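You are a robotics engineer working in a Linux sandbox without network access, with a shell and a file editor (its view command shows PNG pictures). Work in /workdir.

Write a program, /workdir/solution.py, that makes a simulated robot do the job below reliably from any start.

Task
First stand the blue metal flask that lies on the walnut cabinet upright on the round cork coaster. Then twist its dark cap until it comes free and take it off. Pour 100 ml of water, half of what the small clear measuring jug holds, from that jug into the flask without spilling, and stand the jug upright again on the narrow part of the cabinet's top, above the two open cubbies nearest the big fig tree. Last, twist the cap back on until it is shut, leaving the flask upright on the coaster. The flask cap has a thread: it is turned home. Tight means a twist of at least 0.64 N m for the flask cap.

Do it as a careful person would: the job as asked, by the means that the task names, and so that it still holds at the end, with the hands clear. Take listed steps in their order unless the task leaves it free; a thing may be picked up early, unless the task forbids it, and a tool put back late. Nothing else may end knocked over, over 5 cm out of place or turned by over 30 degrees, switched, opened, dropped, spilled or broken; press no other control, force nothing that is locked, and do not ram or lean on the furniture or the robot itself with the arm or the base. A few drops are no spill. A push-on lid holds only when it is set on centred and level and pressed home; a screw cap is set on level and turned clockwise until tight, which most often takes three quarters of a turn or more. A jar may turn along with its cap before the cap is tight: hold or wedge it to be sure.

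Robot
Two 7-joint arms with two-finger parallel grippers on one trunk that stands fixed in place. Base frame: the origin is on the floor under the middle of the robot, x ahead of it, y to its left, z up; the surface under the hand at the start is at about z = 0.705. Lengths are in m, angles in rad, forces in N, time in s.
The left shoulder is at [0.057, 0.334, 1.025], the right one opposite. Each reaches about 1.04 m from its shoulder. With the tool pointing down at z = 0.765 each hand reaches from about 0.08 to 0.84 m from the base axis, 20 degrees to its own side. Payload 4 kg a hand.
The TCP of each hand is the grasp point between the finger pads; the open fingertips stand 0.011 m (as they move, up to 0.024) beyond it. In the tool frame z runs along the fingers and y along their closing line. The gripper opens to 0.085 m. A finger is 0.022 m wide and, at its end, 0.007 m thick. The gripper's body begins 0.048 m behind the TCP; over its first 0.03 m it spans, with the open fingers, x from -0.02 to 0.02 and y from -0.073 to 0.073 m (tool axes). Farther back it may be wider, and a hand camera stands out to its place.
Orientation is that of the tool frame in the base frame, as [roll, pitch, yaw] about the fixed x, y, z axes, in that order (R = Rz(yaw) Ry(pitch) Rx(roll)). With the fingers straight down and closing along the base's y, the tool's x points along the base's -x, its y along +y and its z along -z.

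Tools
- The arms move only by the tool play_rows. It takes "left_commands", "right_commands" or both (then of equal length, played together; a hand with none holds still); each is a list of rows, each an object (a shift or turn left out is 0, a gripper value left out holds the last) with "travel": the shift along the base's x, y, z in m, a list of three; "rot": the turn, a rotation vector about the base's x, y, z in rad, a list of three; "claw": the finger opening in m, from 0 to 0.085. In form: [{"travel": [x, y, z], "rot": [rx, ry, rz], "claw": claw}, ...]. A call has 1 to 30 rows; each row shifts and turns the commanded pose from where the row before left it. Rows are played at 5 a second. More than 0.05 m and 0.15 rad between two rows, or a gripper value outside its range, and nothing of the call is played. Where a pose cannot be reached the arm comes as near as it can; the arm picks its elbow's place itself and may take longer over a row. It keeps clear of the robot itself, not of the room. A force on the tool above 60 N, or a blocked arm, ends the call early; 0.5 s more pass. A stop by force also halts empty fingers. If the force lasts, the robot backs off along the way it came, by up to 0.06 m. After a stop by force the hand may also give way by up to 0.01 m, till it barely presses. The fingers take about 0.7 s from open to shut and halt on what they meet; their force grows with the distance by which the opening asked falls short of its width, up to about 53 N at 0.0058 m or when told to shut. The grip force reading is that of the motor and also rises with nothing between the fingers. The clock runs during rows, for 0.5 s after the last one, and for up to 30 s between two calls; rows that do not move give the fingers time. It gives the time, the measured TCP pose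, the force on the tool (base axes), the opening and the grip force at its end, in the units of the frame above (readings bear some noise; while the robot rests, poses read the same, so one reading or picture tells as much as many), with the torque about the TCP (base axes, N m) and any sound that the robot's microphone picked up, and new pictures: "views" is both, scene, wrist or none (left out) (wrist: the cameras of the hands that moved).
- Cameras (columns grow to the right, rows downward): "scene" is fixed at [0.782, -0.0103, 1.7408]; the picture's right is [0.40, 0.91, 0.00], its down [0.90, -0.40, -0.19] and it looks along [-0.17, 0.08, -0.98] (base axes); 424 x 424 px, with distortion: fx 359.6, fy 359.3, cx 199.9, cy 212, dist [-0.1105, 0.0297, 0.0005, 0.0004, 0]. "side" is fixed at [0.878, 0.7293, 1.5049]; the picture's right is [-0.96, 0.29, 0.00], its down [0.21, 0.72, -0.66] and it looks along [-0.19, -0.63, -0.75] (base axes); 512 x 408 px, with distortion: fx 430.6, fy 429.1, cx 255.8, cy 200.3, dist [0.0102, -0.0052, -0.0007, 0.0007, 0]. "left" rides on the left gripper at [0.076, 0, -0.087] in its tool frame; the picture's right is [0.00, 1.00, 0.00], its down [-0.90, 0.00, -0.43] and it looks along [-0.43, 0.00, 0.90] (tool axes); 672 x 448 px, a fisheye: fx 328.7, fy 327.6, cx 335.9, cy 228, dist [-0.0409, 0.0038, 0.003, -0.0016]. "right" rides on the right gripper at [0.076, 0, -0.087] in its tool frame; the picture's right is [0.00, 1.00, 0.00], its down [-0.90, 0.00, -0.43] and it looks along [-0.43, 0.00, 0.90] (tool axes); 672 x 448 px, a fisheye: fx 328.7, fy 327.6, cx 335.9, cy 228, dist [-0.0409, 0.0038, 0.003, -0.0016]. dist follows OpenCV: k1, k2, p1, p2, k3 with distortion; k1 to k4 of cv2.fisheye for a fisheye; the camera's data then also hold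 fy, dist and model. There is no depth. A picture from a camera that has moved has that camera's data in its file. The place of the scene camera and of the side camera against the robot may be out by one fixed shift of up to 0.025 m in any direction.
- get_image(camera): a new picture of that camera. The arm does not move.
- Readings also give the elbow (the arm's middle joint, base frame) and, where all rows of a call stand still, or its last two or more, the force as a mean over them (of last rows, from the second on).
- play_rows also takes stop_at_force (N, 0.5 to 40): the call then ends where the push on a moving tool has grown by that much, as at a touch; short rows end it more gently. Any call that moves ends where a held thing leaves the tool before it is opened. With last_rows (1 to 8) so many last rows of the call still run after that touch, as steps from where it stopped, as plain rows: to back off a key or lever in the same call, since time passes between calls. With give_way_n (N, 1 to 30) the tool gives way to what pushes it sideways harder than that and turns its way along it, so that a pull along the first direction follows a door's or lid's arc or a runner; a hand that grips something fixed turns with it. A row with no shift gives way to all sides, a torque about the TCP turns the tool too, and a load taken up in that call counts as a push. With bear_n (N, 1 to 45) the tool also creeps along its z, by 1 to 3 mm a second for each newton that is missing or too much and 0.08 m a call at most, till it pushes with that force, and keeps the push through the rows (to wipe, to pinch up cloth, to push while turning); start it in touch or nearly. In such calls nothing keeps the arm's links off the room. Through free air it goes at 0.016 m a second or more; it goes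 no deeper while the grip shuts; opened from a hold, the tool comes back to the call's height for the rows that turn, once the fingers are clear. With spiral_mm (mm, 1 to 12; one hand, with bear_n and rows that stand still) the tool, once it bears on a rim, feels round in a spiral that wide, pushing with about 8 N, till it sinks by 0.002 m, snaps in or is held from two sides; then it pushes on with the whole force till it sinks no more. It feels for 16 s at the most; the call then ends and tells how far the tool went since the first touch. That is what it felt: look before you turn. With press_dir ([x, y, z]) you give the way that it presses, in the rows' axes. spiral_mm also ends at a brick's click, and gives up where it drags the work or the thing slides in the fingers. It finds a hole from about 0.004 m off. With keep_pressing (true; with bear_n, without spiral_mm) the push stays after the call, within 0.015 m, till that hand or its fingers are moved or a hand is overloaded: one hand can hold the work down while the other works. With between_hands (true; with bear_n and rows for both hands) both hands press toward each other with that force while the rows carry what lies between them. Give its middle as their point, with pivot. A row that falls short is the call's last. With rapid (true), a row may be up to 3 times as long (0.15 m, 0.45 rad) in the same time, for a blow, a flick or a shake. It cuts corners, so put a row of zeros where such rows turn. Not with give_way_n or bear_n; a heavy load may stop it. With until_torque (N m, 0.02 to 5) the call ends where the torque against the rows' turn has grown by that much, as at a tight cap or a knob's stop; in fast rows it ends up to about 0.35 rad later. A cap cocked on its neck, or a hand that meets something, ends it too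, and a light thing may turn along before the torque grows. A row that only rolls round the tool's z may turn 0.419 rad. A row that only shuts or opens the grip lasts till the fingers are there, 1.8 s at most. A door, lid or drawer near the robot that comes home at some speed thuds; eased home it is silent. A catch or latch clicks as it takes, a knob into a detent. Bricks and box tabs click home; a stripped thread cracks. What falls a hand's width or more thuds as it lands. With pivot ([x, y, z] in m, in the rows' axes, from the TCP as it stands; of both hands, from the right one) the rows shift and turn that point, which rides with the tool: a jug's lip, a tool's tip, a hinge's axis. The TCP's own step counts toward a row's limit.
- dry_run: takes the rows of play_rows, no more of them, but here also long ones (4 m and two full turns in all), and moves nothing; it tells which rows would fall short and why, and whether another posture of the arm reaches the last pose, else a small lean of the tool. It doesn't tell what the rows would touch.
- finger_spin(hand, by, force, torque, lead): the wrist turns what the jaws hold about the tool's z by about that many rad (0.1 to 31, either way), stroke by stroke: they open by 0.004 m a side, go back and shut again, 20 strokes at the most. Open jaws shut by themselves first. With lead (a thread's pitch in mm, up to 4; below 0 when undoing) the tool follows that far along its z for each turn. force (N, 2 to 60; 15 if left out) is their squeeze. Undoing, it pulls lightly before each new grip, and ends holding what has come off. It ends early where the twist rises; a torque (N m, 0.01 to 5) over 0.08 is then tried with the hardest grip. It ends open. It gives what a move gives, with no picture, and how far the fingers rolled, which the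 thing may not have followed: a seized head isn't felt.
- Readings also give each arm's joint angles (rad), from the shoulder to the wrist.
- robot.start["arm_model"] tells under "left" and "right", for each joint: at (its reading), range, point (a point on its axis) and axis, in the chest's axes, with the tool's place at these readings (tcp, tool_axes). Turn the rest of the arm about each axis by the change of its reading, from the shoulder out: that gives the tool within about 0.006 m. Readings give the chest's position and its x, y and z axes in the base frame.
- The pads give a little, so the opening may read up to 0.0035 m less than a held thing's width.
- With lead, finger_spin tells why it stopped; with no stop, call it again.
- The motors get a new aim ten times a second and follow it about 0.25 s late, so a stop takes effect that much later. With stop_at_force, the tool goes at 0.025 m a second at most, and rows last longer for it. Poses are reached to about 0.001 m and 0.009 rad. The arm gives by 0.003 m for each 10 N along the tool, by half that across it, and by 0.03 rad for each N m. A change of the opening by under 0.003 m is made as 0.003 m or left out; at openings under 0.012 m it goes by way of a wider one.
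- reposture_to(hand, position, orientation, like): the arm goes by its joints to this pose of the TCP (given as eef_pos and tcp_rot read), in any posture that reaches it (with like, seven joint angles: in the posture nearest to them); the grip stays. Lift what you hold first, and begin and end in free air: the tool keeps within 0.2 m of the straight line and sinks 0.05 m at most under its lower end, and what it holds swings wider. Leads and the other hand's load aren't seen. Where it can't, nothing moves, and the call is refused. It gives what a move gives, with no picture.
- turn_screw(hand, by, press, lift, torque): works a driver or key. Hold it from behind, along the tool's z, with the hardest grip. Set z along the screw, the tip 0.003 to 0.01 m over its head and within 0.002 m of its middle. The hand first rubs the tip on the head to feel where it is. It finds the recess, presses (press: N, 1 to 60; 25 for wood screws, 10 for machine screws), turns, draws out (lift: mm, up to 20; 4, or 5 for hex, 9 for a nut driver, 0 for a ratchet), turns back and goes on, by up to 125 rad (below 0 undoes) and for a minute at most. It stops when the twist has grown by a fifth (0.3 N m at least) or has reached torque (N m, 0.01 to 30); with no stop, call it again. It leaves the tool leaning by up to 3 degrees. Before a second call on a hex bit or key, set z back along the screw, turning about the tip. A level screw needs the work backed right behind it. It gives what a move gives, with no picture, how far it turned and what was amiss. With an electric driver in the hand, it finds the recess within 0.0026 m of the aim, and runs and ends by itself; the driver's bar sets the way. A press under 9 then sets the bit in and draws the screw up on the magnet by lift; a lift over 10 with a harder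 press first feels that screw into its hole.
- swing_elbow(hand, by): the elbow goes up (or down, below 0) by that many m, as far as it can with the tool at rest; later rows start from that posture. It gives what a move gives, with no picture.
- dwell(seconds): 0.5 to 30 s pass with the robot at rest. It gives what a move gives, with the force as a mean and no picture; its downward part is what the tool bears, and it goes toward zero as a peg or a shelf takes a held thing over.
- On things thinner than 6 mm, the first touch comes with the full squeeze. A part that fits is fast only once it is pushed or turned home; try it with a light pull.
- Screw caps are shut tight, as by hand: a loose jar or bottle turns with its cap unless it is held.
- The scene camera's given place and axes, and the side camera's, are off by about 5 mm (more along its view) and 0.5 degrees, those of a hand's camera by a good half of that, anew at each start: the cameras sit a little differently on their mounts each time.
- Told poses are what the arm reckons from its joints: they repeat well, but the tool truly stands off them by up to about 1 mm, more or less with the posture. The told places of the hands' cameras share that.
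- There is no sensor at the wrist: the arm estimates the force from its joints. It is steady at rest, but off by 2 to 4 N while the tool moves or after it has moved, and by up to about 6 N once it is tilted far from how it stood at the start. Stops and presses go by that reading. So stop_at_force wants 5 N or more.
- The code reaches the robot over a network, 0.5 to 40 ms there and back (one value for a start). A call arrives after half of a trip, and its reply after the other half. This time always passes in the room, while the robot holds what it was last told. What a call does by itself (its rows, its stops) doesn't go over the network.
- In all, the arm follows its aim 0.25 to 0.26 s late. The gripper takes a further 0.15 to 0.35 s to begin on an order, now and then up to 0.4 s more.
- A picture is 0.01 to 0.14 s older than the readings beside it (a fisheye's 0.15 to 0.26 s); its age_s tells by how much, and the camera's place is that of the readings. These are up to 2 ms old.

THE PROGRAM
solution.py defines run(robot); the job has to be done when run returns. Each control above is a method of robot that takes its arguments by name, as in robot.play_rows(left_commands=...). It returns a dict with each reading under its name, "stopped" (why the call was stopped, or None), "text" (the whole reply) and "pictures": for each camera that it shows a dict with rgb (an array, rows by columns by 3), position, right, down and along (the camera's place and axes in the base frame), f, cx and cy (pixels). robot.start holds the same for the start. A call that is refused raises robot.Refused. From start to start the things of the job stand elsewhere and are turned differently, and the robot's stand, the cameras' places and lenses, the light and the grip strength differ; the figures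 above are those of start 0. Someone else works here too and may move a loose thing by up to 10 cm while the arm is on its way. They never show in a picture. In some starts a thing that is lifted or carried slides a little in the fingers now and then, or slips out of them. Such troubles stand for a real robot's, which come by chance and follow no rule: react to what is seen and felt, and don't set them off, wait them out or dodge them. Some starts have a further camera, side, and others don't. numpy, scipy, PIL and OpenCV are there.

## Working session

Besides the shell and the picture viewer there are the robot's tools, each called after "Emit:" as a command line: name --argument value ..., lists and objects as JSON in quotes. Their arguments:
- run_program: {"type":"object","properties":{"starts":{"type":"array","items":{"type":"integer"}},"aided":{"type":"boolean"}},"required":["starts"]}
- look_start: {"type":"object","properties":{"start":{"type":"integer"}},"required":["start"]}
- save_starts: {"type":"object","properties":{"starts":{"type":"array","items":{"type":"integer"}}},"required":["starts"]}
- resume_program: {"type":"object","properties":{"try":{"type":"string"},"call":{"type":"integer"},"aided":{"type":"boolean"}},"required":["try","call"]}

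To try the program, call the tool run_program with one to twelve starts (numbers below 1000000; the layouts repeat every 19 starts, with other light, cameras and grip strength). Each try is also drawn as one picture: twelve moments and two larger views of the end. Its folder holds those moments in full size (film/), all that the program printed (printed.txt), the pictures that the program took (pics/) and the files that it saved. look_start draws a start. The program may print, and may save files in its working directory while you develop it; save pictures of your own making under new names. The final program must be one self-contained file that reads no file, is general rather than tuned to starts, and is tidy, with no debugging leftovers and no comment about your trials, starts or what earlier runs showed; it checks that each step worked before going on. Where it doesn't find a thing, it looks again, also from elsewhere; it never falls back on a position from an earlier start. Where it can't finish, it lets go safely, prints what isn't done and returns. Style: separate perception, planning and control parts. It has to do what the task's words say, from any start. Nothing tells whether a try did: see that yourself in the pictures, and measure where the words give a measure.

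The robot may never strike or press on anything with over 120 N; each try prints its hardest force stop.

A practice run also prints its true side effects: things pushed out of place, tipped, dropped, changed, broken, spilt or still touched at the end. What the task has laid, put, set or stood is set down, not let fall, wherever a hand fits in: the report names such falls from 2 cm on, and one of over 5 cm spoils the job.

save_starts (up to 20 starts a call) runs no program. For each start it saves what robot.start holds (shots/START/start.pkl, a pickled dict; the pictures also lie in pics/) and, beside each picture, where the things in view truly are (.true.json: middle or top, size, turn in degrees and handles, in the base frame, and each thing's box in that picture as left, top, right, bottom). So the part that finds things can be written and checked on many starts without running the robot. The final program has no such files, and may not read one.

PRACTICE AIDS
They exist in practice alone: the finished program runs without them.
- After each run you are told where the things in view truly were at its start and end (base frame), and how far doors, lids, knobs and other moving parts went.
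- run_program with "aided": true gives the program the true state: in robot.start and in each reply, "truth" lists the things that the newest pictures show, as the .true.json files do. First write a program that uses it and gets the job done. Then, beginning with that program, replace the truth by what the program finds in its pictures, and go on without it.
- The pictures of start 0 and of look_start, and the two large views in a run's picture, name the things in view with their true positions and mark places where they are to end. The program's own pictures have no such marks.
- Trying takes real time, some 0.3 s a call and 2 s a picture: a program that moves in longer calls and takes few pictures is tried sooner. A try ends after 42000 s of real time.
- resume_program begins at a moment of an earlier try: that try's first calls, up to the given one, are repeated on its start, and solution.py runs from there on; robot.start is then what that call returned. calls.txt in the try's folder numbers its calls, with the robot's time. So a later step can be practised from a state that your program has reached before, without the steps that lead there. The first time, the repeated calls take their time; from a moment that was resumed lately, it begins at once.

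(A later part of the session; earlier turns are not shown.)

Emit:
run_program --starts '[39,41,42,44,45,47,48,50,51,53,55,56]' --aided true

```text
start 39: the program ran to its end; ended at 142 s after 68 calls; force stops 0; side effects: flask is still touched; flask/cap is still touched; picture: runs/013_start39/film.png
truly, at the start (base frame, m): vacuum flask middle [0.863, 0.082, 0.738], turned 96.0 degrees; coaster middle [0.844, -0.075, 0.708], turned 179.0 degrees; measuring jug middle [0.822, -0.241, 0.777], turned -17.0 degrees; narrow walnut top top [0.91, 0.068, 0.705], turned -90.0 degrees; flask cap middle [0.764, 0.072, 0.738], turned 96.0 degrees
truly, at the end (base frame, m): vacuum flask middle [0.837, -0.072, 0.813], turned -95.0 degrees; coaster middle [0.845, -0.075, 0.708], turned 179.0 degrees; measuring jug middle [0.822, -0.241, 0.777], turned -17.0 degrees; narrow walnut top top [0.91, 0.068, 0.705], turned -90.0 degrees; flask cap middle [0.84, -0.073, 0.917], turned -67.0 degrees; dark cloth middle [0.904, -0.503, 0.721], its own corners [[0.883, -0.483, 0.706], [0.833, -0.54, 0.721], [0.961, -0.61, 0.706], [0.963, -0.463, 0.706]], 37% lying open
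cap d[-1, 0, -1] dt0 | flask[0.839, -0.076, 0.813] y-95 t1 cap[0.84, -0.075, 0.915] y-168 t1
  #59 t125.5 play l n1 [0.8413, -0.0756, 0.9205] o0.0853 F[1.2, -0.1, 1.0] M[0.14, 0.35, -0.05] q[0.74, 1.14, 0.48, 0.67, 0.0, 0.7, -0.65] | flask[0.839, -0.075, 0.813] y-95 t1 cap[0.84, -0.074, 0.916] y-167 t1
  #60 t127.6 play l n7 [0.8414, -0.0751, 0.9199] o0.0853 F[0.5, 0.0, 1.7] M[0.16, 0.37, 0.06] q[0.22, 1.16, -0.45, 0.65, -0.05, 0.7, 0.68] | flask[0.839, -0.074, 0.813] y-95 t1
  #61 t129.5 play l n1 [0.8414, -0.0751, 0.9203] o0.0652 F[-0.7, 1.4, 2.3] M[0.08, 0.51, -0.12] q[0.22, 1.17, -0.45, 0.64, -0.05, 0.7, 0.68] | cap[0.841, -0.074, 0.916] y-167 t1
  #62 t131.4 play l n7 [0.8413, -0.0744, 0.9208] o0.0652 F[-0.5, 2.2, 0.3] M[0.24, 0.64, -0.17] q[0.74, 1.15, 0.48, 0.65, 0.01, 0.73, -0.65] | HELD cap d[-1, 0, -1] dt0 | cap[0.84, -0.074, 0.916] y-117 t1
  #63 t132.8 play l n1 [0.8413, -0.0753, 0.9209] o0.0853 F[0.3, 1.3, 0.7] M[-0.16, 0.31, -0.28] q[0.74, 1.15, 0.48, 0.65, 0.01, 0.72, -0.65] | cap[0.841, -0.074, 0.916] y-117 t1
  #64 t134.7 play l n7 [0.8406, -0.0767, 0.9206] o0.0853 F[-0.1, 0.8, 0.6] M[0.05, 0.35, -0.05] q[0.23, 1.16, -0.44, 0.65, -0.05, 0.7, 0.68] |
  #65 t136.6 play l n1 [0.8411, -0.0748, 0.9195] o0.0657 F[-0.7, 1.3, 1.7] M[0.14, 0.45, 0.11] q[0.22, 1.17, -0.45, 0.65, -0.05, 0.7, 0.68] |
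  #66 t138.7 play l n7 [0.8411, -0.0746, 0.9202] o0.0657 F[-0.4, 2.0, 0.5] M[0.14, 0.51, -0.14] q[0.74, 1.15, 0.48, 0.65, 0.01, 0.72, -0.64] | HELD cap d[1, -1, -1] dt0 | flask[0.839, -0.075, 0.813] y-95 t1 cap[0.841, -0.074, 0.917] y-67 t1
  #67 t140.0 play l n4 [0.8409, -0.0746, 0.9202] o0.0657 F[1.6, 0.5, -2.6] M[-0.11, 0.35, -0.22] q[0.74, 1.15, 0.48, 0.65, 0.01, 0.72, -0.65] | HELD cap d[1, -1, -1] dt0 |
pull 0.0 -3.1 -0.007744444444444221
turned 400.0
  #68 t142.2 play l n6 [0.8409, -0.0738, 0.9207] o0.0657 F[0.6, 0.7, 1.3] M[-0.05, 0.66, -0.14] STOP stopped in row 6 (left hand): the arm was blocked; the commanded pose is now the measured one q[0.73, 1.16, 0.47, 0.6, 0.02, 0.78, -0.64] | HELD cap d[0, -1, -1] dt0 | flask[0.837, -0.072, 0.813] y-95 t2 cap[0.84, -0.073, 0.917] y-67 t2
open_flask: the left hand did not get where it should: stopped in row 6 (left hand): the arm was blocked; the commanded pose is now the measured one
open_flask: the left hand finds no way
open_flask: the left hand finds no way
Stopped: the left hand finds no way. Not done: take off its cap; pour 100 ml into it; stand the jug on the narrow top; shut the flask.
real 272 s

start 41: the program crashed; ended at 0 s after 0 calls; force stops 0; side effects: none; picture: runs/013_start41/film.png
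truly, at the start (base frame, m): vacuum flask middle [0.763, 0.082, 0.738], turned 96.0 degrees; coaster middle [0.699, -0.226, 0.708], turned -157.0 degrees; measuring jug middle [0.901, -0.113, 0.777], turned 159.0 degrees; flask cap middle [0.664, 0.072, 0.738], turned 96.0 degrees
truly, at the end (base frame, m): vacuum flask middle [0.763, 0.082, 0.738], turned 96.0 degrees; coaster middle [0.699, -0.226, 0.708], turned -157.0 degrees; measuring jug middle [0.901, -0.113, 0.777], turned 159.0 degrees; flask cap middle [0.664, 0.072, 0.738], turned 96.0 degrees
  look 0 start ['scene', 'right', 'left', 'side']
real 0 s
Traceback (most recent call last):
  File "solution.py", line 1350, in run
    try: _run(Spy(robot))
         ~~~~^^^^^^^^^^^^
  File "solution.py", line 1282, in run
    job.run()
    ~~~~~~~^^
  File "solution.py", line 902, in run
    self.survey()
    ~~~~~~~~~~~^^
  File "solution.py", line 1047, in survey
    self.world = World(self.eyes.cabinet())
                       ~~~~~~~~~~~~~~~~~^^
  File "solution.py", line 1338, in cabinet
    T=s.robot.truth; t=T['narrow walnut top']; o=np.array(t['top']); u=level(rad(t['yaw']+90))
                       ~^^^^^^^^^^^^^^^^^^^^^
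KeyError: 'narrow walnut top'

start 42: the program ran to its end; ended at 344 s after 186 calls; force stops 0; side effects: flask is still touched; flask/cap is still touched; picture: runs/013_start42/film.png
truly, at the start (base frame, m): vacuum flask middle [0.813, 0.132, 0.738], turned 96.0 degrees; coaster middle [0.798, -0.176, 0.708], turned -13.0 degrees; measuring jug middle [0.964, -0.107, 0.777], turned 176.0 degrees; narrow walnut top top [0.86, 0.118, 0.705], turned -90.0 degrees; flask cap middle [0.714, 0.122, 0.738], turned 96.0 degrees
truly, at the end (base frame, m): vacuum flask middle [0.797, -0.178, 0.813], turned -105.0 degrees; coaster middle [0.798, -0.175, 0.708], turned -13.0 degrees; measuring jug middle [0.869, 0.107, 0.777], turned -60.0 degrees; narrow walnut top top [0.86, 0.118, 0.705], turned -90.0 degrees; flask cap middle [0.86, 0.037, 0.996], turned 40.0 degrees; dark cloth middle [0.854, -0.453, 0.721], its own corners [[0.833, -0.433, 0.706], [0.783, -0.49, 0.721], [0.911, -0.56, 0.706], [0.913, -0.413, 0.706]], 37% lying open
4.2 play l n7 [0.729, 0.2955, 0.7881] o0.0853 F[3.9, 2.0, -1.3] M[-0.49, 0.35, -0.42] q[-0.38, 1.18, -0.09, 1.17, 2.09, -1.1, -0.93] |
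  look 27 locate cap ['left']
  #163 t316.8 play l n10 [0.7579, 0.2185, 0.7317] o0.0853 F[4.1, 4.1, -0.8] M[-0.6, 0.32, -0.77] q[-0.25, 1.3, -0.1, 1.09, 2.02, -0.98, -0.93] |
  #164 t319.0 play l n1 [0.7581, 0.2185, 0.7314] o0.0656 F[3.6, 2.8, -0.1] M[-0.41, 0.28, -0.7] q[-0.25, 1.3, -0.1, 1.09, 2.02, -0.98, -0.93] | cap[0.758, 0.218, 0.726] y22 t0
  #165 t321.0 play l n7 [0.7578, 0.2189, 0.831] o0.0656 F[2.6, 2.3, -0.3] M[-0.25, 0.02, -0.54] q[-0.24, 1.12, -0.09, 1.14, 2.06, -1.04, -1.06] | HELD cap d[-1, 0, 2] dt0 | cap[0.758, 0.218, 0.825] y22 t0
  look 28 track cap ['left', 'right']
  #168 t324.5 play r n5 [0.7081, -0.0609, 0.9047] o0.0316 F[-0.5, 0.9, 1.2] M[-0.03, 0.14, -0.15] q[0.19, 0.85, -0.17, 1.97, 0.2, -0.87, 0.06] |
  #169 t327.5 repo r n0 [0.5906, -0.2413, 0.8711] o0.0316 F[0.2, 0.4, 1.4] M[-0.09, 0.2, -0.11] q[-0.17, 1.05, 0.02, 2.42, 0.63, -1.63, 0.18] |
  #170 t329.0 play r n5 [0.7099, -0.2216, 0.7912] o0.0316 F[-2.0, 0.9, 2.3] M[-0.08, 0.16, -0.19] q[-0.1, 1.22, -0.04, 1.97, 0.55, -1.38, 0.05] |
  #171 t330.5 play r n1 [0.7096, -0.2216, 0.792] o0.0853 F[-1.6, 0.9, 2.0] M[-0.1, 0.16, -0.11] q[-0.1, 1.22, -0.04, 1.97, 0.55, -1.38, 0.05] |
  look 29 locate flask ['right']
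  #173 t333.1 play r n10 [0.7967, -0.1782, 0.7702] o0.0853 F[-0.8, -0.8, 2.5] M[-0.03, 0.33, 0.02] q[-0.01, 1.29, -0.06, 1.65, 0.48, -1.15, -0.04] |
  #174 t335.0 play r n1 [0.7964, -0.1778, 0.7701] o0.0649 F[-1.0, 0.0, 2.8] M[-0.01, 0.34, -0.13] q[-0.01, 1.29, -0.06, 1.65, 0.48, -1.16, -0.04] | flask[0.797, -0.178, 0.813] y-105 t0
  #175 t337.8 play l n6 [0.7285, 0.2238, 0.9511] o0.0656 F[4.4, 2.6, -1.9] M[-0.6, 0.27, -0.67] q[-0.26, 0.88, -0.07, 1.24, 2.11, -1.13, -1.19] | HELD cap d[-1, 0, 2] dt0 | cap[0.729, 0.223, 0.945] y22 t0
  #176 t341.5 repo l n0 [0.8576, 0.0377, 1.0011] o0.0656 F[3.2, 2.5, 0.1] M[-0.32, 0.24, -0.7] q[-0.2, 1.07, -0.72, 1.22, 1.66, -0.29, -0.59] | HELD cap d[-1, 0, 1] dt0 | flask[0.797, -0.179, 0.813] y-105 t0 cap[0.86, 0.037, 0.996] y40 t23
shut_flask: the left arm could not change its posture: it found no way there; nothing moved
  look 30 locate cap ['scene', 'right', 'left', 'side']
shut_flask: the left hand cannot reach the cap
  look 31 locate cap ['scene', 'right', 'left', 'side']
shut_flask: the left hand cannot reach the cap
Stopped: the left hand cannot reach the cap. Not done: shut the flask.
real 682 s

start 44: the program crashed; ended at 0 s after 0 calls; force stops 0; side effects: none; picture: runs/013_start44/film.png
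truly, at the start (base frame, m): vacuum flask middle [0.863, 0.132, 0.738], turned 96.0 degrees; coaster middle [0.971, -0.07, 0.708], turned -99.0 degrees; measuring jug middle [0.813, -0.185, 0.777], turned -89.0 degrees
truly, at the end (base frame, m): vacuum flask middle [0.863, 0.132, 0.738], turned 96.0 degrees; coaster middle [0.971, -0.07, 0.708], turned -99.0 degrees; measuring jug middle [0.813, -0.185, 0.777], turned -89.0 degrees
  look 0 start ['scene', 'right', 'left', 'side']
real 0 s
Traceback (most recent call last):
  File "solution.py", line 1350, in run
    try: _run(Spy(robot))
         ~~~~^^^^^^^^^^^^
  File "solution.py", line 1282, in run
    job.run()
    ~~~~~~~^^
  File "solution.py", line 902, in run
    self.survey()
    ~~~~~~~~~~~^^
  File "solution.py", line 1047, in survey
    self.world = World(self.eyes.cabinet())
                       ~~~~~~~~~~~~~~~~~^^
  File "solution.py", line 1338, in cabinet
    T=s.robot.truth; t=T['narrow walnut top']; o=np.array(t['top']); u=level(rad(t['yaw']+90))
                       ~^^^^^^^^^^^^^^^^^^^^^
KeyError: 'narrow walnut top'

start 45: the program crashed; ended at 0 s after 0 calls; force stops 0; side effects: none; picture: runs/013_start45/film.png
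truly, at the start (base frame, m): vacuum flask middle [0.813, 0.182, 0.738], turned 96.0 degrees; coaster middle [0.749, 0.016, 0.708], turned 96.0 degrees; measuring jug middle [0.903, -0.149, 0.777], turned 71.0 degrees; flask cap middle [0.714, 0.172, 0.738], turned 96.0 degrees
truly, at the end (base frame, m): vacuum flask middle [0.813, 0.182, 0.738], turned 96.0 degrees; coaster middle [0.749, 0.016, 0.708], turned 96.0 degrees; measuring jug middle [0.903, -0.149, 0.777], turned 71.0 degrees; flask cap middle [0.714, 0.172, 0.738], turned 96.0 degrees
  look 0 start ['scene', 'right', 'left', 'side']
real 0 s
Traceback (most recent call last):
  File "solution.py", line 1350, in run
    try: _run(Spy(robot))
         ~~~~^^^^^^^^^^^^
  File "solution.py", line 1282, in run
    job.run()
    ~~~~~~~^^
  File "solution.py", line 902, in run
    self.survey()
    ~~~~~~~~~~~^^
  File "solution.py", line 1047, in survey
    self.world = World(self.eyes.cabinet())
                       ~~~~~~~~~~~~~~~~~^^
  File "solution.py", line 1338, in cabinet
    T=s.robot.truth; t=T['narrow walnut top']; o=np.array(t['top']); u=level(rad(t['yaw']+90))
                       ~^^^^^^^^^^^^^^^^^^^^^
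KeyError: 'narrow walnut top'

start 47: the program ran to its end; ended at 96 s after 48 calls; force stops 0; side effects: flask is still touched; flask/cap is still touched; picture: runs/013_start47/film.png
truly, at the start (base frame, m): vacuum flask middle [0.813, 0.082, 0.738], turned 96.0 degrees; coaster middle [0.916, -0.034, 0.708], turned 85.0 degrees; measuring jug middle [0.854, -0.18, 0.777], turned 13.0 degrees; narrow walnut top top [0.86, 0.068, 0.705], turned -90.0 degrees; flask cap middle [0.714, 0.072, 0.738], turned 96.0 degrees
truly, at the end (base frame, m): vacuum flask middle [0.92, -0.037, 0.813], turned -91.0 degrees; coaster middle [0.916, -0.034, 0.708], turned 85.0 degrees; measuring jug middle [0.854, -0.18, 0.777], turned 13.0 degrees; narrow walnut top top [0.86, 0.068, 0.705], turned -90.0 degrees; flask cap middle [0.921, -0.038, 0.914], turned 68.0 degrees
.0379, 0.9197] o0.0655 F[-2.4, 2.7, 1.1] M[-0.03, -0.08, -0.49] q[0.53, 1.22, 0.1, 0.57, 0.56, 0.52, -0.82] | HELD cap d[-3, 0, -1] dt0 | cap[0.922, -0.038, 0.913] y-1 t1
  #39 t79.4 play l n1 [0.924, -0.0391, 0.918] o0.0851 F[-2.4, 1.7, 0.2] M[-0.04, -0.19, -0.4] q[0.54, 1.23, 0.1, 0.57, 0.56, 0.52, -0.82] |
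  #40 t81.3 play l n5 [0.924, -0.039, 0.9188] o0.0851 F[-2.1, -0.2, -1.5] M[0.04, -0.57, 0.07] q[0.1, 1.36, -1.02, 0.56, 0.76, 0.53, 0.27] |
  #41 t83.6 play l n1 [0.9239, -0.0388, 0.9191] o0.0655 F[-2.0, -0.8, -1.7] M[-0.01, -0.73, 0.05] q[0.1, 1.36, -1.02, 0.56, 0.76, 0.53, 0.28] |
  #42 t85.3 play l n5 [0.9241, -0.0381, 0.9199] o0.0655 F[-0.4, 2.8, 0.5] M[0.0, -0.39, -0.38] q[0.54, 1.22, 0.11, 0.58, 0.56, 0.51, -0.82] | HELD cap d[-2, 0, -1] dt0 | flask[0.921, -0.038, 0.813] y-91 t0 cap[0.922, -0.038, 0.914] y33 t0
  #43 t86.5 play l n1 [0.9237, -0.0393, 0.9199] o0.0851 F[-1.9, 2.2, -1.1] M[-0.09, -0.55, -0.33] q[0.54, 1.22, 0.11, 0.59, 0.56, 0.51, -0.82] | flask[0.921, -0.038, 0.813] y-91 t1 cap[0.922, -0.038, 0.914] y33 t1
  #44 t88.2 play l n5 [0.9233, -0.0392, 0.9199] o0.0851 F[-1.6, 2.0, -0.7] M[-0.14, -0.42, -0.18] q[0.1, 1.35, -1.0, 0.56, 0.74, 0.53, 0.28] |
  #45 t90.1 play l n1 [0.9238, -0.0386, 0.9194] o0.0655 F[-1.6, 2.1, -0.1] M[0.01, -0.36, -0.35] q[0.1, 1.35, -1.0, 0.55, 0.74, 0.54, 0.29] |
  #46 t91.9 play l n5 [0.9243, -0.0379, 0.9202] o0.0655 F[-1.8, 3.1, -1.0] M[0.12, -0.43, -0.47] q[0.54, 1.22, 0.13, 0.58, 0.52, 0.51, -0.8] | HELD cap d[-3, 0, -1] dt0 | cap[0.922, -0.038, 0.914] y68 t1
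  #47 t93.2 play l n4 [0.9239, -0.0383, 0.9202] o0.0655 F[-0.1, 4.1, -3.1] M[0.0, -0.07, -0.38] q[0.55, 1.22, 0.14, 0.58, 0.52, 0.51, -0.8] | HELD cap d[-2, 1, -1] dt0 | cap[0.922, -0.039, 0.914] y68 t1
pull 0.0 -2.1 -0.005244444444444385
turned 175.0
  #48 t95.5 play l n6 [0.9233, -0.038, 0.9203] o0.0655 F[-1.7, 2.7, -0.6] M[0.01, -0.55, -0.36] STOP stopped in row 6 (left hand): the arm was blocked; the commanded pose is now the measured one q[0.53, 1.23, 0.11, 0.53, 0.5, 0.57, -0.74] | HELD cap d[-3, 0, -1] dt0 | flask[0.92, -0.037, 0.813] y-91 t1 cap[0.921, -0.038, 0.914] y68 t1
open_flask: the left hand did not get where it should: stopped in row 6 (left hand): the arm was blocked; the commanded pose is now the measured one
open_flask: the left hand finds no way
open_flask: the left hand finds no way
Stopped: the left hand finds no way. Not done: take off its cap; pour 100 ml into it; stand the jug on the narrow top; shut the flask.
real 159 s

start 48: the program ran to its end; ended at 117 s after 57 calls; force stops 0; side effects: flask is still touched; flask/cap is still touched; picture: runs/013_start48/film.png
truly, at the start (base frame, m): vacuum flask middle [0.813, 0.132, 0.738], turned 96.0 degrees; coaster middle [0.957, -0.002, 0.708], turned 113.0 degrees; measuring jug middle [0.892, -0.175, 0.777], turned 21.0 degrees; narrow walnut top top [0.86, 0.118, 0.705], turned -90.0 degrees; flask cap middle [0.714, 0.122, 0.738], turned 96.0 degrees
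truly, at the end (base frame, m): vacuum flask middle [0.96, 0.003, 0.813], turned -92.0 degrees; coaster middle [0.957, -0.003, 0.708], turned 113.0 degrees; measuring jug middle [0.892, -0.175, 0.777], turned 21.0 degrees; narrow walnut top top [0.86, 0.118, 0.705], turned -90.0 degrees; flask cap middle [0.962, 0.003, 0.914], turned 69.0 degrees
.63, 1.29, 0.79, 0.64, -0.64, 0.34, -0.15] | flask[0.961, 0.0, 0.813] y-93 t1
  #49 t102.0 play l n4 [0.9591, -0.0011, 0.9177] o0.0853 F[1.0, -3.0, -1.3] M[0.06, -0.22, 0.17] q[0.22, 1.25, -0.2, 0.62, -0.48, 0.32, 0.78] |
  #50 t103.8 play l n1 [0.9596, -0.0006, 0.918] o0.0661 F[2.6, -0.5, 0.1] M[0.01, -0.04, -0.06] q[0.22, 1.25, -0.2, 0.61, -0.48, 0.32, 0.77] | flask[0.961, -0.001, 0.813] y-93 t1 cap[0.963, -0.001, 0.914] y19 t1
  #51 t106.2 play l n4 [0.9596, -0.0005, 0.9185] o0.0661 F[-0.3, -3.2, -1.0] M[0.06, -0.15, 0.22] q[0.62, 1.29, 0.78, 0.64, -0.62, 0.34, -0.15] | HELD cap d[2, -2, 3] dt0 | flask[0.962, 0.0, 0.813] y-93 t1 cap[0.963, 0.001, 0.914] y44 t1
  #52 t108.0 play l n1 [0.9593, -0.0006, 0.9178] o0.0853 F[0.9, -1.5, -1.8] M[0.18, -0.4, 0.39] q[0.63, 1.29, 0.78, 0.64, -0.62, 0.34, -0.15] | flask[0.961, 0.0, 0.813] y-93 t1 cap[0.963, 0.0, 0.914] y44 t1
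  #53 t109.7 play l n4 [0.959, -0.0004, 0.9183] o0.0853 F[1.6, -0.3, -1.3] M[-0.1, -0.18, -0.04] q[0.22, 1.25, -0.2, 0.62, -0.48, 0.32, 0.77] |
  #54 t111.3 play l n1 [0.9597, -0.0002, 0.9186] o0.0655 F[1.8, 0.5, -2.0] M[0.04, -0.19, -0.11] q[0.22, 1.25, -0.2, 0.61, -0.48, 0.33, 0.77] | flask[0.961, -0.001, 0.813] y-93 t1 cap[0.963, -0.001, 0.914] y44 t1
  #55 t113.0 play l n4 [0.9596, -0.0008, 0.9192] o0.0655 F[1.3, -1.7, -2.1] M[-0.04, -0.67, 0.12] q[0.63, 1.3, 0.8, 0.63, -0.65, 0.36, -0.14] | HELD cap d[1, -2, 4] dt0 | flask[0.962, 0.0, 0.813] y-92 t1 cap[0.964, 0.001, 0.914] y69 t1
  #56 t114.4 play l n4 [0.9592, -0.0001, 0.9192] o0.0655 F[2.3, -1.6, -6.1] M[-0.02, -0.54, 0.17] q[0.63, 1.29, 0.8, 0.64, -0.65, 0.36, -0.15] | HELD cap d[1, -3, 3] dt0 | flask[0.961, 0.001, 0.813] y-93 t1 cap[0.963, 0.002, 0.914] y69 t1
pull 0.00010000000000010001 -3.9999999999999996 -0.006244444444444719
turned 175.0
  #57 t116.6 play l n6 [0.9584, 0.001, 0.9194] o0.0655 F[-0.1, -1.9, -1.0] M[-0.01, -0.26, 0.13] STOP stopped in row 6 (left hand): the arm was blocked; the commanded pose is now the measured one q[0.62, 1.3, 0.8, 0.6, -0.62, 0.4, -0.17] | HELD cap d[1, -2, 3] dt0 | flask[0.96, 0.003, 0.813] y-92 t1 cap[0.962, 0.003, 0.914] y69 t1
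open_flask: the left hand did not get where it should: stopped in row 6 (left hand): the arm was blocked; the commanded pose is now the measured one
open_flask: the left hand finds no way
open_flask: the left hand finds no way
Stopped: the left hand finds no way. Not done: take off its cap; pour 100 ml into it; stand the jug on the narrow top; shut the flask.
real 197 s

start 50: the program ran to its end; ended at 408 s after 193 calls; force stops 0; side effects: flask is still touched; picture: runs/013_start50/film.png
truly, at the start (base frame, m): vacuum flask middle [0.516, 0.704, 0.738], turned 141.0 degrees; coaster middle [0.676, 0.695, 0.708], turned -51.0 degrees; measuring jug middle [0.612, 0.522, 0.777], turned 101.0 degrees; narrow walnut top top [0.56, 0.728, 0.705], turned -45.0 degrees; flask cap middle [0.453, 0.627, 0.738], turned 141.0 degrees
truly, at the end (base frame, m): vacuum flask middle [0.665, 0.056, 0.807], turned -179.0 degrees; coaster middle [0.677, 0.695, 0.708], turned -51.0 degrees; measuring jug middle [0.486, 0.815, 0.777], turned 122.0 degrees; narrow walnut top top [0.56, 0.728, 0.705], turned -45.0 degrees; flask cap middle [0.665, 0.056, 0.906], turned -34.0 degrees; dark cloth middle [0.959, 0.319, 0.721], its own corners [[0.931, 0.319, 0.706], [0.935, 0.243, 0.721], [1.075, 0.284, 0.706], [0.973, 0.389, 0.706]], 37% lying open
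truly, parts that move: carry strap turns from 0 (shut) to 170 (open) degrees: 0 at the start, 0 to 0 on the way, 0 at the end
0.2, -0.4, 4.3] M[-0.28, -0.08, -0.22] q[0.09, 1.09, -0.3, 0.94, 2.37, -1.16, -1.33] | flask[0.666, 0.055, 0.807] y-167 t0 cap[0.666, 0.055, 0.907] y63 t0
  #178 t388.5 play r n20 [0.6645, 0.0563, 0.9157] o0.0655 F[-1.1, 0.5, 3.5] M[0.15, 0.29, 0.49] q[0.16, 1.16, -1.21, 1.64, 2.16, 1.31, -1.83] | HELD cap d[-5, 0, 3] dt0 | flask[0.664, 0.056, 0.807] y-175 t0 cap[0.664, 0.056, 0.906] y-26 t0
stroke None 448.9783218471616 0.71 -0.67 [-1.1  0.5  3.5]
  #179 t389.6 play r n1 [0.6655, 0.0545, 0.9145] o0.0853 F[0.4, 0.2, 0.0] M[0.17, 0.19, -0.12] q[0.17, 1.16, -1.2, 1.63, 2.15, 1.32, -1.84] | flask[0.664, 0.055, 0.807] y-174 t0 cap[0.664, 0.055, 0.906] y-25 t0
  #180 t393.5 play r n12 [0.6657, 0.0551, 0.9153] o0.0853 F[-0.1, 0.2, 2.6] M[-0.36, -0.1, 0.01] q[0.1, 1.09, -0.27, 0.94, 2.35, -1.17, -1.32] | flask[0.664, 0.056, 0.807] y-174 t0 cap[0.664, 0.056, 0.906] y-25 t0
  #181 t395.3 play r n1 [0.6657, 0.0546, 0.9158] o0.0655 F[-3.1, -1.2, 2.9] M[-0.39, 0.01, -0.17] q[0.1, 1.09, -0.27, 0.93, 2.35, -1.18, -1.32] | flask[0.665, 0.056, 0.807] y-174 t0 cap[0.665, 0.056, 0.906] y-25 t0
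  #182 t396.6 play r n20 [0.6653, 0.0544, 0.9157] o0.0655 F[-1.8, -1.6, 1.7] M[0.0, -0.16, -0.47] STOP stopped in row 3 (right hand): the torque grew by the amount asked; the commanded pose is now the measured one q[0.08, 1.0, -0.3, 1.14, 2.28, -0.96, -1.31] | HELD cap d[-3, 0, 4] dt0 | flask[0.665, 0.056, 0.807] y-179 t0 cap[0.665, 0.056, 0.906] y-33 t0
stroke stopped in row 3 (right hand): the torque grew by the amount asked; the commanded pose is now the measured one 457.5144658236479 -0.29999999999999993 0.37 [-1.8 -1.6  1.7]
  #183 t397.7 play r n1 [0.6654, 0.0544, 0.9157] o0.0853 F[-1.2, -1.0, 0.5] M[0.0, -0.24, -0.31] q[0.08, 1.01, -0.3, 1.13, 2.29, -0.97, -1.31] | flask[0.664, 0.056, 0.807] y-179 t0 cap[0.665, 0.056, 0.906] y-34 t0
  #184 t401.5 play r n11 [0.6657, 0.0549, 0.9108] o0.0853 F[0.8, 1.3, 2.0] M[-0.05, 0.46, -0.21] q[1.27, 0.91, 0.83, 1.69, -0.11, -0.04, -0.69] | flask[0.665, 0.056, 0.807] y-179 t0
  #185 t404.0 play r n10 [0.5843, 0.0439, 0.9676] o0.0853 F[1.1, 1.3, -0.1] M[0.08, 0.21, -0.3] q[1.53, 0.76, 1.02, 1.87, -0.12, 0.02, -0.68] |
shut_flask: the right hand finds no way
  look 30 locate cap ['scene', 'right', 'left', 'side']
shut_flask: the right hand cannot reach the cap
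  look 31 locate cap ['scene', 'right', 'left', 'side']
shut_flask: the right hand cannot reach the cap
Stopped: the right hand cannot reach the cap. Not done: shut the flask.
real 783 s

start 51: the program ran to its end; ended at 51 s after 20 calls; force stops 0; side effects: none; picture: runs/013_start51/film.png
truly, at the start (base frame, m): vacuum flask middle [0.813, 0.082, 0.738], turned 96.0 degrees; coaster middle [0.78, -0.04, 0.708], turned -90.0 degrees; measuring jug middle [0.842, -0.205, 0.777], turned -28.0 degrees; narrow walnut top top [0.86, 0.068, 0.705], turned -90.0 degrees; flask cap middle [0.714, 0.072, 0.738], turned 96.0 degrees
truly, at the end (base frame, m): vacuum flask middle [0.929, -0.059, 0.738], turned -116.0 degrees; coaster middle [0.778, -0.039, 0.708], turned -90.0 degrees; measuring jug middle [0.842, -0.205, 0.777], turned -28.0 degrees; narrow walnut top top [0.86, 0.068, 0.705], turned -90.0 degrees; flask cap middle [1.018, -0.104, 0.738], turned -116.0 degrees; dark cloth middle [0.854, -0.503, 0.721], its own corners [[0.833, -0.483, 0.706], [0.783, -0.54, 0.721], [0.911, -0.61, 0.706], [0.913, -0.463, 0.706]], 37% lying open
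.7744, 0.078, 0.7376] o0.0853 F[0.2, 1.3, -1.1] M[-0.26, 0.01, 0.16] q[0.06, 1.47, -1.26, 0.88, -1.54, -1.22, -1.08] |
  #9 t31.3 play l n1 [0.7745, 0.0781, 0.7385] o0.0634 F[-0.5, 0.6, -0.3] M[-0.16, -0.15, 0.02] q[0.07, 1.47, -1.26, 0.88, -1.54, -1.23, -1.08] | flask[0.813, 0.084, 0.738] y96 t90 cap[0.714, 0.074, 0.738] y96 t90
  #10 t38.1 play l n30 [0.7784, 0.0012, 0.9544] o0.0634 F[1.6, 2.9, -5.1] M[-0.05, -0.01, -0.23] q[-0.1, 1.18, -1.31, 1.4, -1.18, -0.9, 0.7] | HELD flask d[4, -1, 12] dt-5 | flask[0.779, -0.031, 0.93] y-40 t57 cap[0.784, 0.052, 0.985] y-40 t57
  #11 t41.0 play l n12 [0.7809, -0.0411, 0.9548] o0.0634 F[3.7, 3.5, -4.4] M[0.07, 0.04, -0.43] q[-0.05, 1.14, -1.0, 1.57, -0.47, -0.72, 1.19] | HELD flask d[1, -2, 10] dt12 | flask[0.791, -0.044, 0.914] y-108 t13 cap[0.772, -0.034, 1.011] y-108 t13
  look 3 locate coaster ['right']
  #13 t42.0 play l n2 [0.7813, -0.0408, 0.9545] o0.0634 F[3.5, 4.7, -4.4] M[0.07, -0.01, -0.62] q[-0.05, 1.14, -1.01, 1.57, -0.46, -0.72, 1.19] | HELD flask d[2, -2, 11] dt12 | flask[0.792, -0.044, 0.914] y-108 t13 cap[0.773, -0.033, 1.011] y-108 t13
  look 4 track flask ['left', 'right']
  #16 t45.1 play l n12 [0.7814, -0.0409, 0.8587] o0.0634 F[3.0, 4.1, -4.4] M[0.06, -0.09, -0.49] q[-0.04, 1.35, -1.0, 1.55, -0.26, -0.82, 1.14] | HELD flask d[2, -3, 11] dt11 | flask[0.792, -0.043, 0.818] y-108 t12 cap[0.773, -0.034, 0.915] y-108 t12
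  #17 t46.7 play l n5 [0.7818, -0.0414, 0.8575] o0.0634 F[1.2, 4.6, 6.0] M[0.21, 0.28, -0.5] q[-0.04, 1.35, -1.0, 1.55, -0.25, -0.82, 1.14] | HELD flask d[1, -2, 11] dt11 | flask[0.792, -0.044, 0.816] y-108 t12 cap[0.773, -0.034, 0.914] y-108 t12
  #18 t48.8 play l n1 [0.7819, -0.0414, 0.8575] o0.0853 F[3.2, 3.8, -0.6] M[0.1, 0.01, -0.51] q[-0.04, 1.35, -0.99, 1.55, -0.25, -0.82, 1.13] | flask[0.912, -0.109, 0.749] y-118 t83 coaster[0.779, -0.04, 0.708] y-90 t0 cap[0.998, -0.157, 0.761] y-118 t83
  #19 t51.5 play l n10 [0.6971, 0.0016, 0.8843] o0.0853 F[4.5, 4.5, -3.8] M[-0.12, -0.18, -0.64] q[-0.15, 1.25, -1.04, 1.91, -0.24, -1.03, 1.08] | flask[0.929, -0.059, 0.738] y-116 t90 coaster[0.778, -0.039, 0.708] y-90 t0 cap[1.018, -0.104, 0.738] y-116 t90
  look 5 locate flask ['left']
stand_flask: the flask does not stand on the coaster
stand_flask: the flask is out of reach
stand_flask: the flask is out of reach
Stopped: the flask is out of reach. Not done: stand the flask on the coaster; take off its cap; pour 100 ml into it; stand the jug on the narrow top; shut the flask.
real 74 s

start 53: the program ran to its end; ended at 381 s after 182 calls; force stops 0; side effects: none; picture: runs/013_start53/film.png
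truly, at the start (base frame, m): vacuum flask middle [0.813, 0.132, 0.738], turned 96.0 degrees; coaster middle [0.724, -0.162, 0.708], turned -72.0 degrees; measuring jug middle [0.918, -0.199, 0.777], turned -122.0 degrees; narrow walnut top top [0.86, 0.118, 0.705], turned -90.0 degrees; flask cap middle [0.714, 0.122, 0.738], turned 96.0 degrees
truly, at the end (base frame, m): vacuum flask middle [0.719, -0.166, 0.812], turned -109.0 degrees; coaster middle [0.725, -0.161, 0.708], turned -72.0 degrees; measuring jug middle [0.916, 0.156, 0.777], turned -73.0 degrees; narrow walnut top top [0.86, 0.118, 0.705], turned -90.0 degrees; flask cap middle [0.719, -0.166, 0.912], turned 18.0 degrees; dark cloth middle [0.854, -0.453, 0.721], its own corners [[0.833, -0.433, 0.706], [0.783, -0.49, 0.721], [0.911, -0.56, 0.706], [0.913, -0.413, 0.706]], 37% lying open; pothos in a red pot middle [0.812, -0.712, 0.884], turned -90.0 degrees
one 448.4551027429169 0.16 -0.23 [0.2 0.8 3.6]
  #171 t358.8 play l n1 [0.7169, -0.1642, 0.9205] o0.0852 F[-1.9, 0.9, 1.7] M[-0.04, -0.33, 0.27] q[0.21, 1.24, -0.89, 0.64, 0.2, 0.95, 0.97] | flask[0.718, -0.166, 0.813] y-107 t1 coaster[0.725, -0.161, 0.708] y-72 t0 cap[0.718, -0.167, 0.913] y36 t1
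  #172 t361.8 play l n12 [0.7174, -0.1648, 0.9219] o0.0852 F[1.9, -1.5, 0.4] M[-0.03, 0.26, 0.2] q[1.05, 1.16, 0.65, 0.68, 0.07, 0.94, -1.06] | coaster[0.725, -0.161, 0.708] y-71 t0
  #173 t363.6 play l n1 [0.7169, -0.1656, 0.9222] o0.0653 F[2.0, -2.8, 3.0] M[-0.28, 0.32, 0.23] q[1.05, 1.16, 0.65, 0.68, 0.07, 0.94, -1.06] | flask[0.718, -0.165, 0.813] y-107 t0 cap[0.718, -0.166, 0.912] y36 t0
  #174 t365.8 play l n20 [0.7169, -0.1652, 0.9219] o0.0653 F[1.3, -1.3, 3.3] M[-0.17, 0.15, 0.38] STOP stopped in row 5 (left hand): the torque grew by the amount asked; the commanded pose is now the measured one q[1.0, 0.99, 0.49, 1.02, 0.09, 0.54, -0.74] | HELD cap d[-3, 1, 5] dt0 | flask[0.718, -0.166, 0.813] y-109 t0 cap[0.718, -0.166, 0.912] y18 t0
stroke stopped in row 5 (left hand): the torque grew by the amount asked; the commanded pose is now the measured one 466.85992235161865 0.15 0.07999999999999999 [ 1.3 -1.3  3.3]
  #175 t367.3 play l n1 [0.7168, -0.1654, 0.9218] o0.0852 F[1.3, -1.9, 1.0] M[0.01, 0.34, 0.26] q[1.0, 1.0, 0.5, 1.01, 0.09, 0.55, -0.75] | flask[0.719, -0.166, 0.813] y-109 t0
  #176 t369.7 play l n9 [0.7175, -0.1653, 0.9163] o0.0852 F[-2.5, -0.4, 1.5] M[0.13, -0.33, 0.3] q[0.2, 1.25, -0.93, 0.66, 0.25, 0.92, 0.95] | flask[0.718, -0.166, 0.813] y-109 t0 coaster[0.725, -0.161, 0.708] y-72 t0
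  #177 t372.2 play l n10 [0.7083, -0.0949, 0.9869] o0.0852 F[-1.8, -0.6, 2.2] M[0.16, -0.03, 0.27] q[0.04, 1.11, -0.96, 0.8, 0.21, 0.98, 0.96] | flask[0.719, -0.166, 0.813] y-109 t0
  #178 t374.3 play l n7 [0.6823, 0.1185, 0.9792] o0.0852 F[-1.1, 0.2, 3.3] M[0.34, 0.08, 0.4] q[-0.63, 1.31, -1.32, 1.28, 0.06, 0.82, 1.42] |
  #179 t375.7 play r n1 [0.7184, -0.1668, 0.7713] o0.0852 F[0.4, -0.6, -2.6] M[0.18, 0.1, 0.23] q[-0.17, 1.27, -0.1, 1.76, 0.88, -1.21, -0.02] | flask[0.719, -0.166, 0.812] y-109 t0 cap[0.719, -0.166, 0.912] y18 t0
  #180 t378.9 play r n10 [0.6477, -0.2333, 0.7912] o0.0852 F[0.3, -0.6, -1.7] M[0.13, 0.05, 0.26] q[-0.32, 1.22, -0.04, 1.98, 1.02, -1.34, 0.06] |
  look 28 locate flask ['right']
  #182 t381.2 play r n8 [0.5793, -0.4053, 0.9791] o0.0852 F[0.1, -0.5, -2.8] M[0.37, 0.02, 0.17] q[-0.57, 0.73, 0.22, 1.72, 1.86, -1.48, -0.67] |
real 672 s

start 55: the program crashed; ended at 0 s after 0 calls; force stops 0; side effects: none; picture: runs/013_start55/film.png
truly, at the start (base frame, m): vacuum flask middle [0.763, 0.182, 0.738], turned 96.0 degrees; coaster middle [0.821, 0.05, 0.708], turned -137.0 degrees; measuring jug middle [0.856, -0.12, 0.777], turned 179.0 degrees; flask cap middle [0.664, 0.172, 0.738], turned 96.0 degrees
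truly, at the end (base frame, m): vacuum flask middle [0.763, 0.182, 0.738], turned 96.0 degrees; coaster middle [0.821, 0.05, 0.708], turned -137.0 degrees; measuring jug middle [0.856, -0.12, 0.777], turned 179.0 degrees; flask cap middle [0.664, 0.172, 0.738], turned 96.0 degrees
  look 0 start ['scene', 'right', 'left', 'side']
real 0 s
Traceback (most recent call last):
  File "solution.py", line 1350, in run
    try: _run(Spy(robot))
         ~~~~^^^^^^^^^^^^
  File "solution.py", line 1282, in run
    job.run()
    ~~~~~~~^^
  File "solution.py", line 902, in run
    self.survey()
    ~~~~~~~~~~~^^
  File "solution.py", line 1047, in survey
    self.world = World(self.eyes.cabinet())
                       ~~~~~~~~~~~~~~~~~^^
  File "solution.py", line 1338, in cabinet
    T=s.robot.truth; t=T['narrow walnut top']; o=np.array(t['top']); u=level(rad(t['yaw']+90))
                       ~^^^^^^^^^^^^^^^^^^^^^
KeyError: 'narrow walnut top'

start 56: the program ran to its end; ended at 230 s after 115 calls; force stops 0; side effects: measuring jug is still touched; picture: runs/013_start56/film.png
truly, at the start (base frame, m): vacuum flask middle [0.813, 0.082, 0.738], turned 96.0 degrees; coaster middle [0.757, -0.046, 0.708], turned 74.0 degrees; measuring jug middle [0.814, -0.266, 0.777], turned -105.0 degrees; narrow walnut top top [0.86, 0.068, 0.705], turned -90.0 degrees; flask cap middle [0.714, 0.072, 0.738], turned 96.0 degrees
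truly, at the end (base frame, m): vacuum flask middle [0.752, -0.048, 0.812], turned -97.0 degrees; coaster middle [0.757, -0.045, 0.708], turned 74.0 degrees; measuring jug middle [0.918, -0.147, 0.777], turned -75.0 degrees; narrow walnut top top [0.86, 0.068, 0.705], turned -90.0 degrees; dark cloth middle [0.854, -0.503, 0.721], its own corners [[0.833, -0.483, 0.706], [0.783, -0.54, 0.721], [0.911, -0.61, 0.706], [0.913, -0.463, 0.706]], 37% lying open; flask cap middle [0.76, 0.269, 0.725], turned 51.0 degrees
q[-0.35, 0.92, -0.9, 1.78, -0.37, -0.87, 1.78] | HELD jug d[-22, 0, 9] dt2 dy2 | jug[0.807, -0.182, 0.942] y-65 t52
  look 17 track jug ['left', 'right']
  #103 t207.9 play r n16 [0.8375, -0.2738, 0.9006] o0.0096 F[4.2, 4.9, -3.2] M[-0.71, 0.36, -0.62] q[-0.7, 1.37, -1.2, 1.6, -0.22, -0.42, 1.44] | HELD jug d[-23, 0, 9] dt2 dy1 | jug[0.813, -0.197, 0.861] y-66 t3
  #104 t212.8 play r n9 [0.9256, -0.2251, 0.9001] o0.0096 F[3.7, 2.9, -4.3] M[-0.68, 0.3, -0.39] q[-0.4, 1.36, -1.11, 1.3, -0.4, -0.51, 1.43] | HELD jug d[-22, 1, 10] dt3 dy1 | jug[0.914, -0.146, 0.861] y-75 t4
  look 18 track jug ['left', 'right']
  #107 t216.0 play r n13 [0.9275, -0.2294, 0.8133] o0.0099 F[1.4, 0.8, 10.6] M[0.48, 0.28, -0.36] q[-0.43, 1.6, -1.19, 1.25, -0.11, -0.53, 1.36] | HELD jug d[-22, 0, 8] dt-1 dy2 | jug[0.915, -0.148, 0.778] y-74 t1
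  #108 t217.1 play r n3 [0.9288, -0.2294, 0.8131] o0.0099 F[-0.2, 0.3, 20.1] M[1.33, -0.07, -0.63] q[-0.42, 1.59, -1.18, 1.24, -0.13, -0.55, 1.36] | HELD jug d[-22, 0, 5] dt-1 dy4 | jug[0.915, -0.149, 0.778] y-73 t0
put_jug_away: the right hand did not get where it should: out of reach
  #109 t221.2 play r n5 [0.9236, -0.2216, 0.8222] o0.0099 F[5.8, 2.0, 1.5] M[0.3, -0.29, -0.88] q[-0.39, 1.51, -1.12, 1.26, -0.28, -0.56, 1.43] | HELD jug d[-22, -1, 11] dt1 dy1 | jug[0.913, -0.142, 0.781] y-76 t4
  #110 t222.6 play r n4 [0.9235, -0.2223, 0.8345] o0.0096 F[2.7, 5.8, -4.7] M[-0.69, 0.14, -0.82] q[-0.4, 1.5, -1.12, 1.28, -0.26, -0.55, 1.42] | HELD jug d[-21, 0, 10] dt2 dy1 | jug[0.912, -0.143, 0.794] y-75 t4
put_jug_away: the right hand did not get where it should: out of reach
  #111 t226.6 play r n5 [0.9262, -0.2258, 0.843] o0.0096 F[2.7, 5.0, -3.9] M[-0.73, 0.23, -0.68] q[-0.41, 1.49, -1.13, 1.27, -0.26, -0.54, 1.4] | HELD jug d[-22, 0, 10] dt1 dy1 | jug[0.915, -0.146, 0.804] y-75 t2
  look 19 track jug ['left', 'right']
  #114 t228.5 play r n6 [0.9284, -0.2289, 0.8129] o0.0099 F[2.3, 0.6, 9.1] M[0.23, 0.9, -0.41] q[-0.42, 1.58, -1.18, 1.24, -0.15, -0.53, 1.37] | HELD jug d[-22, -1, 9] dt-1 dy1 | jug[0.917, -0.147, 0.777] y-75 t0
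  #115 t229.7 play r n3 [0.9287, -0.2288, 0.8127] o0.0099 F[1.7, 0.3, 19.6] M[1.24, -0.09, -0.74] q[-0.42, 1.6, -1.2, 1.24, -0.14, -0.54, 1.39] | HELD jug d[-20, -1, 9] dt-1 dy2 | jug[0.918, -0.147, 0.778] y-75 t0
put_jug_away: the right hand did not get where it should: out of reach
Stopped: the right hand did not get where it should: out of reach. Not done: stand the jug on the narrow top; shut the flask.
real 537 s
```

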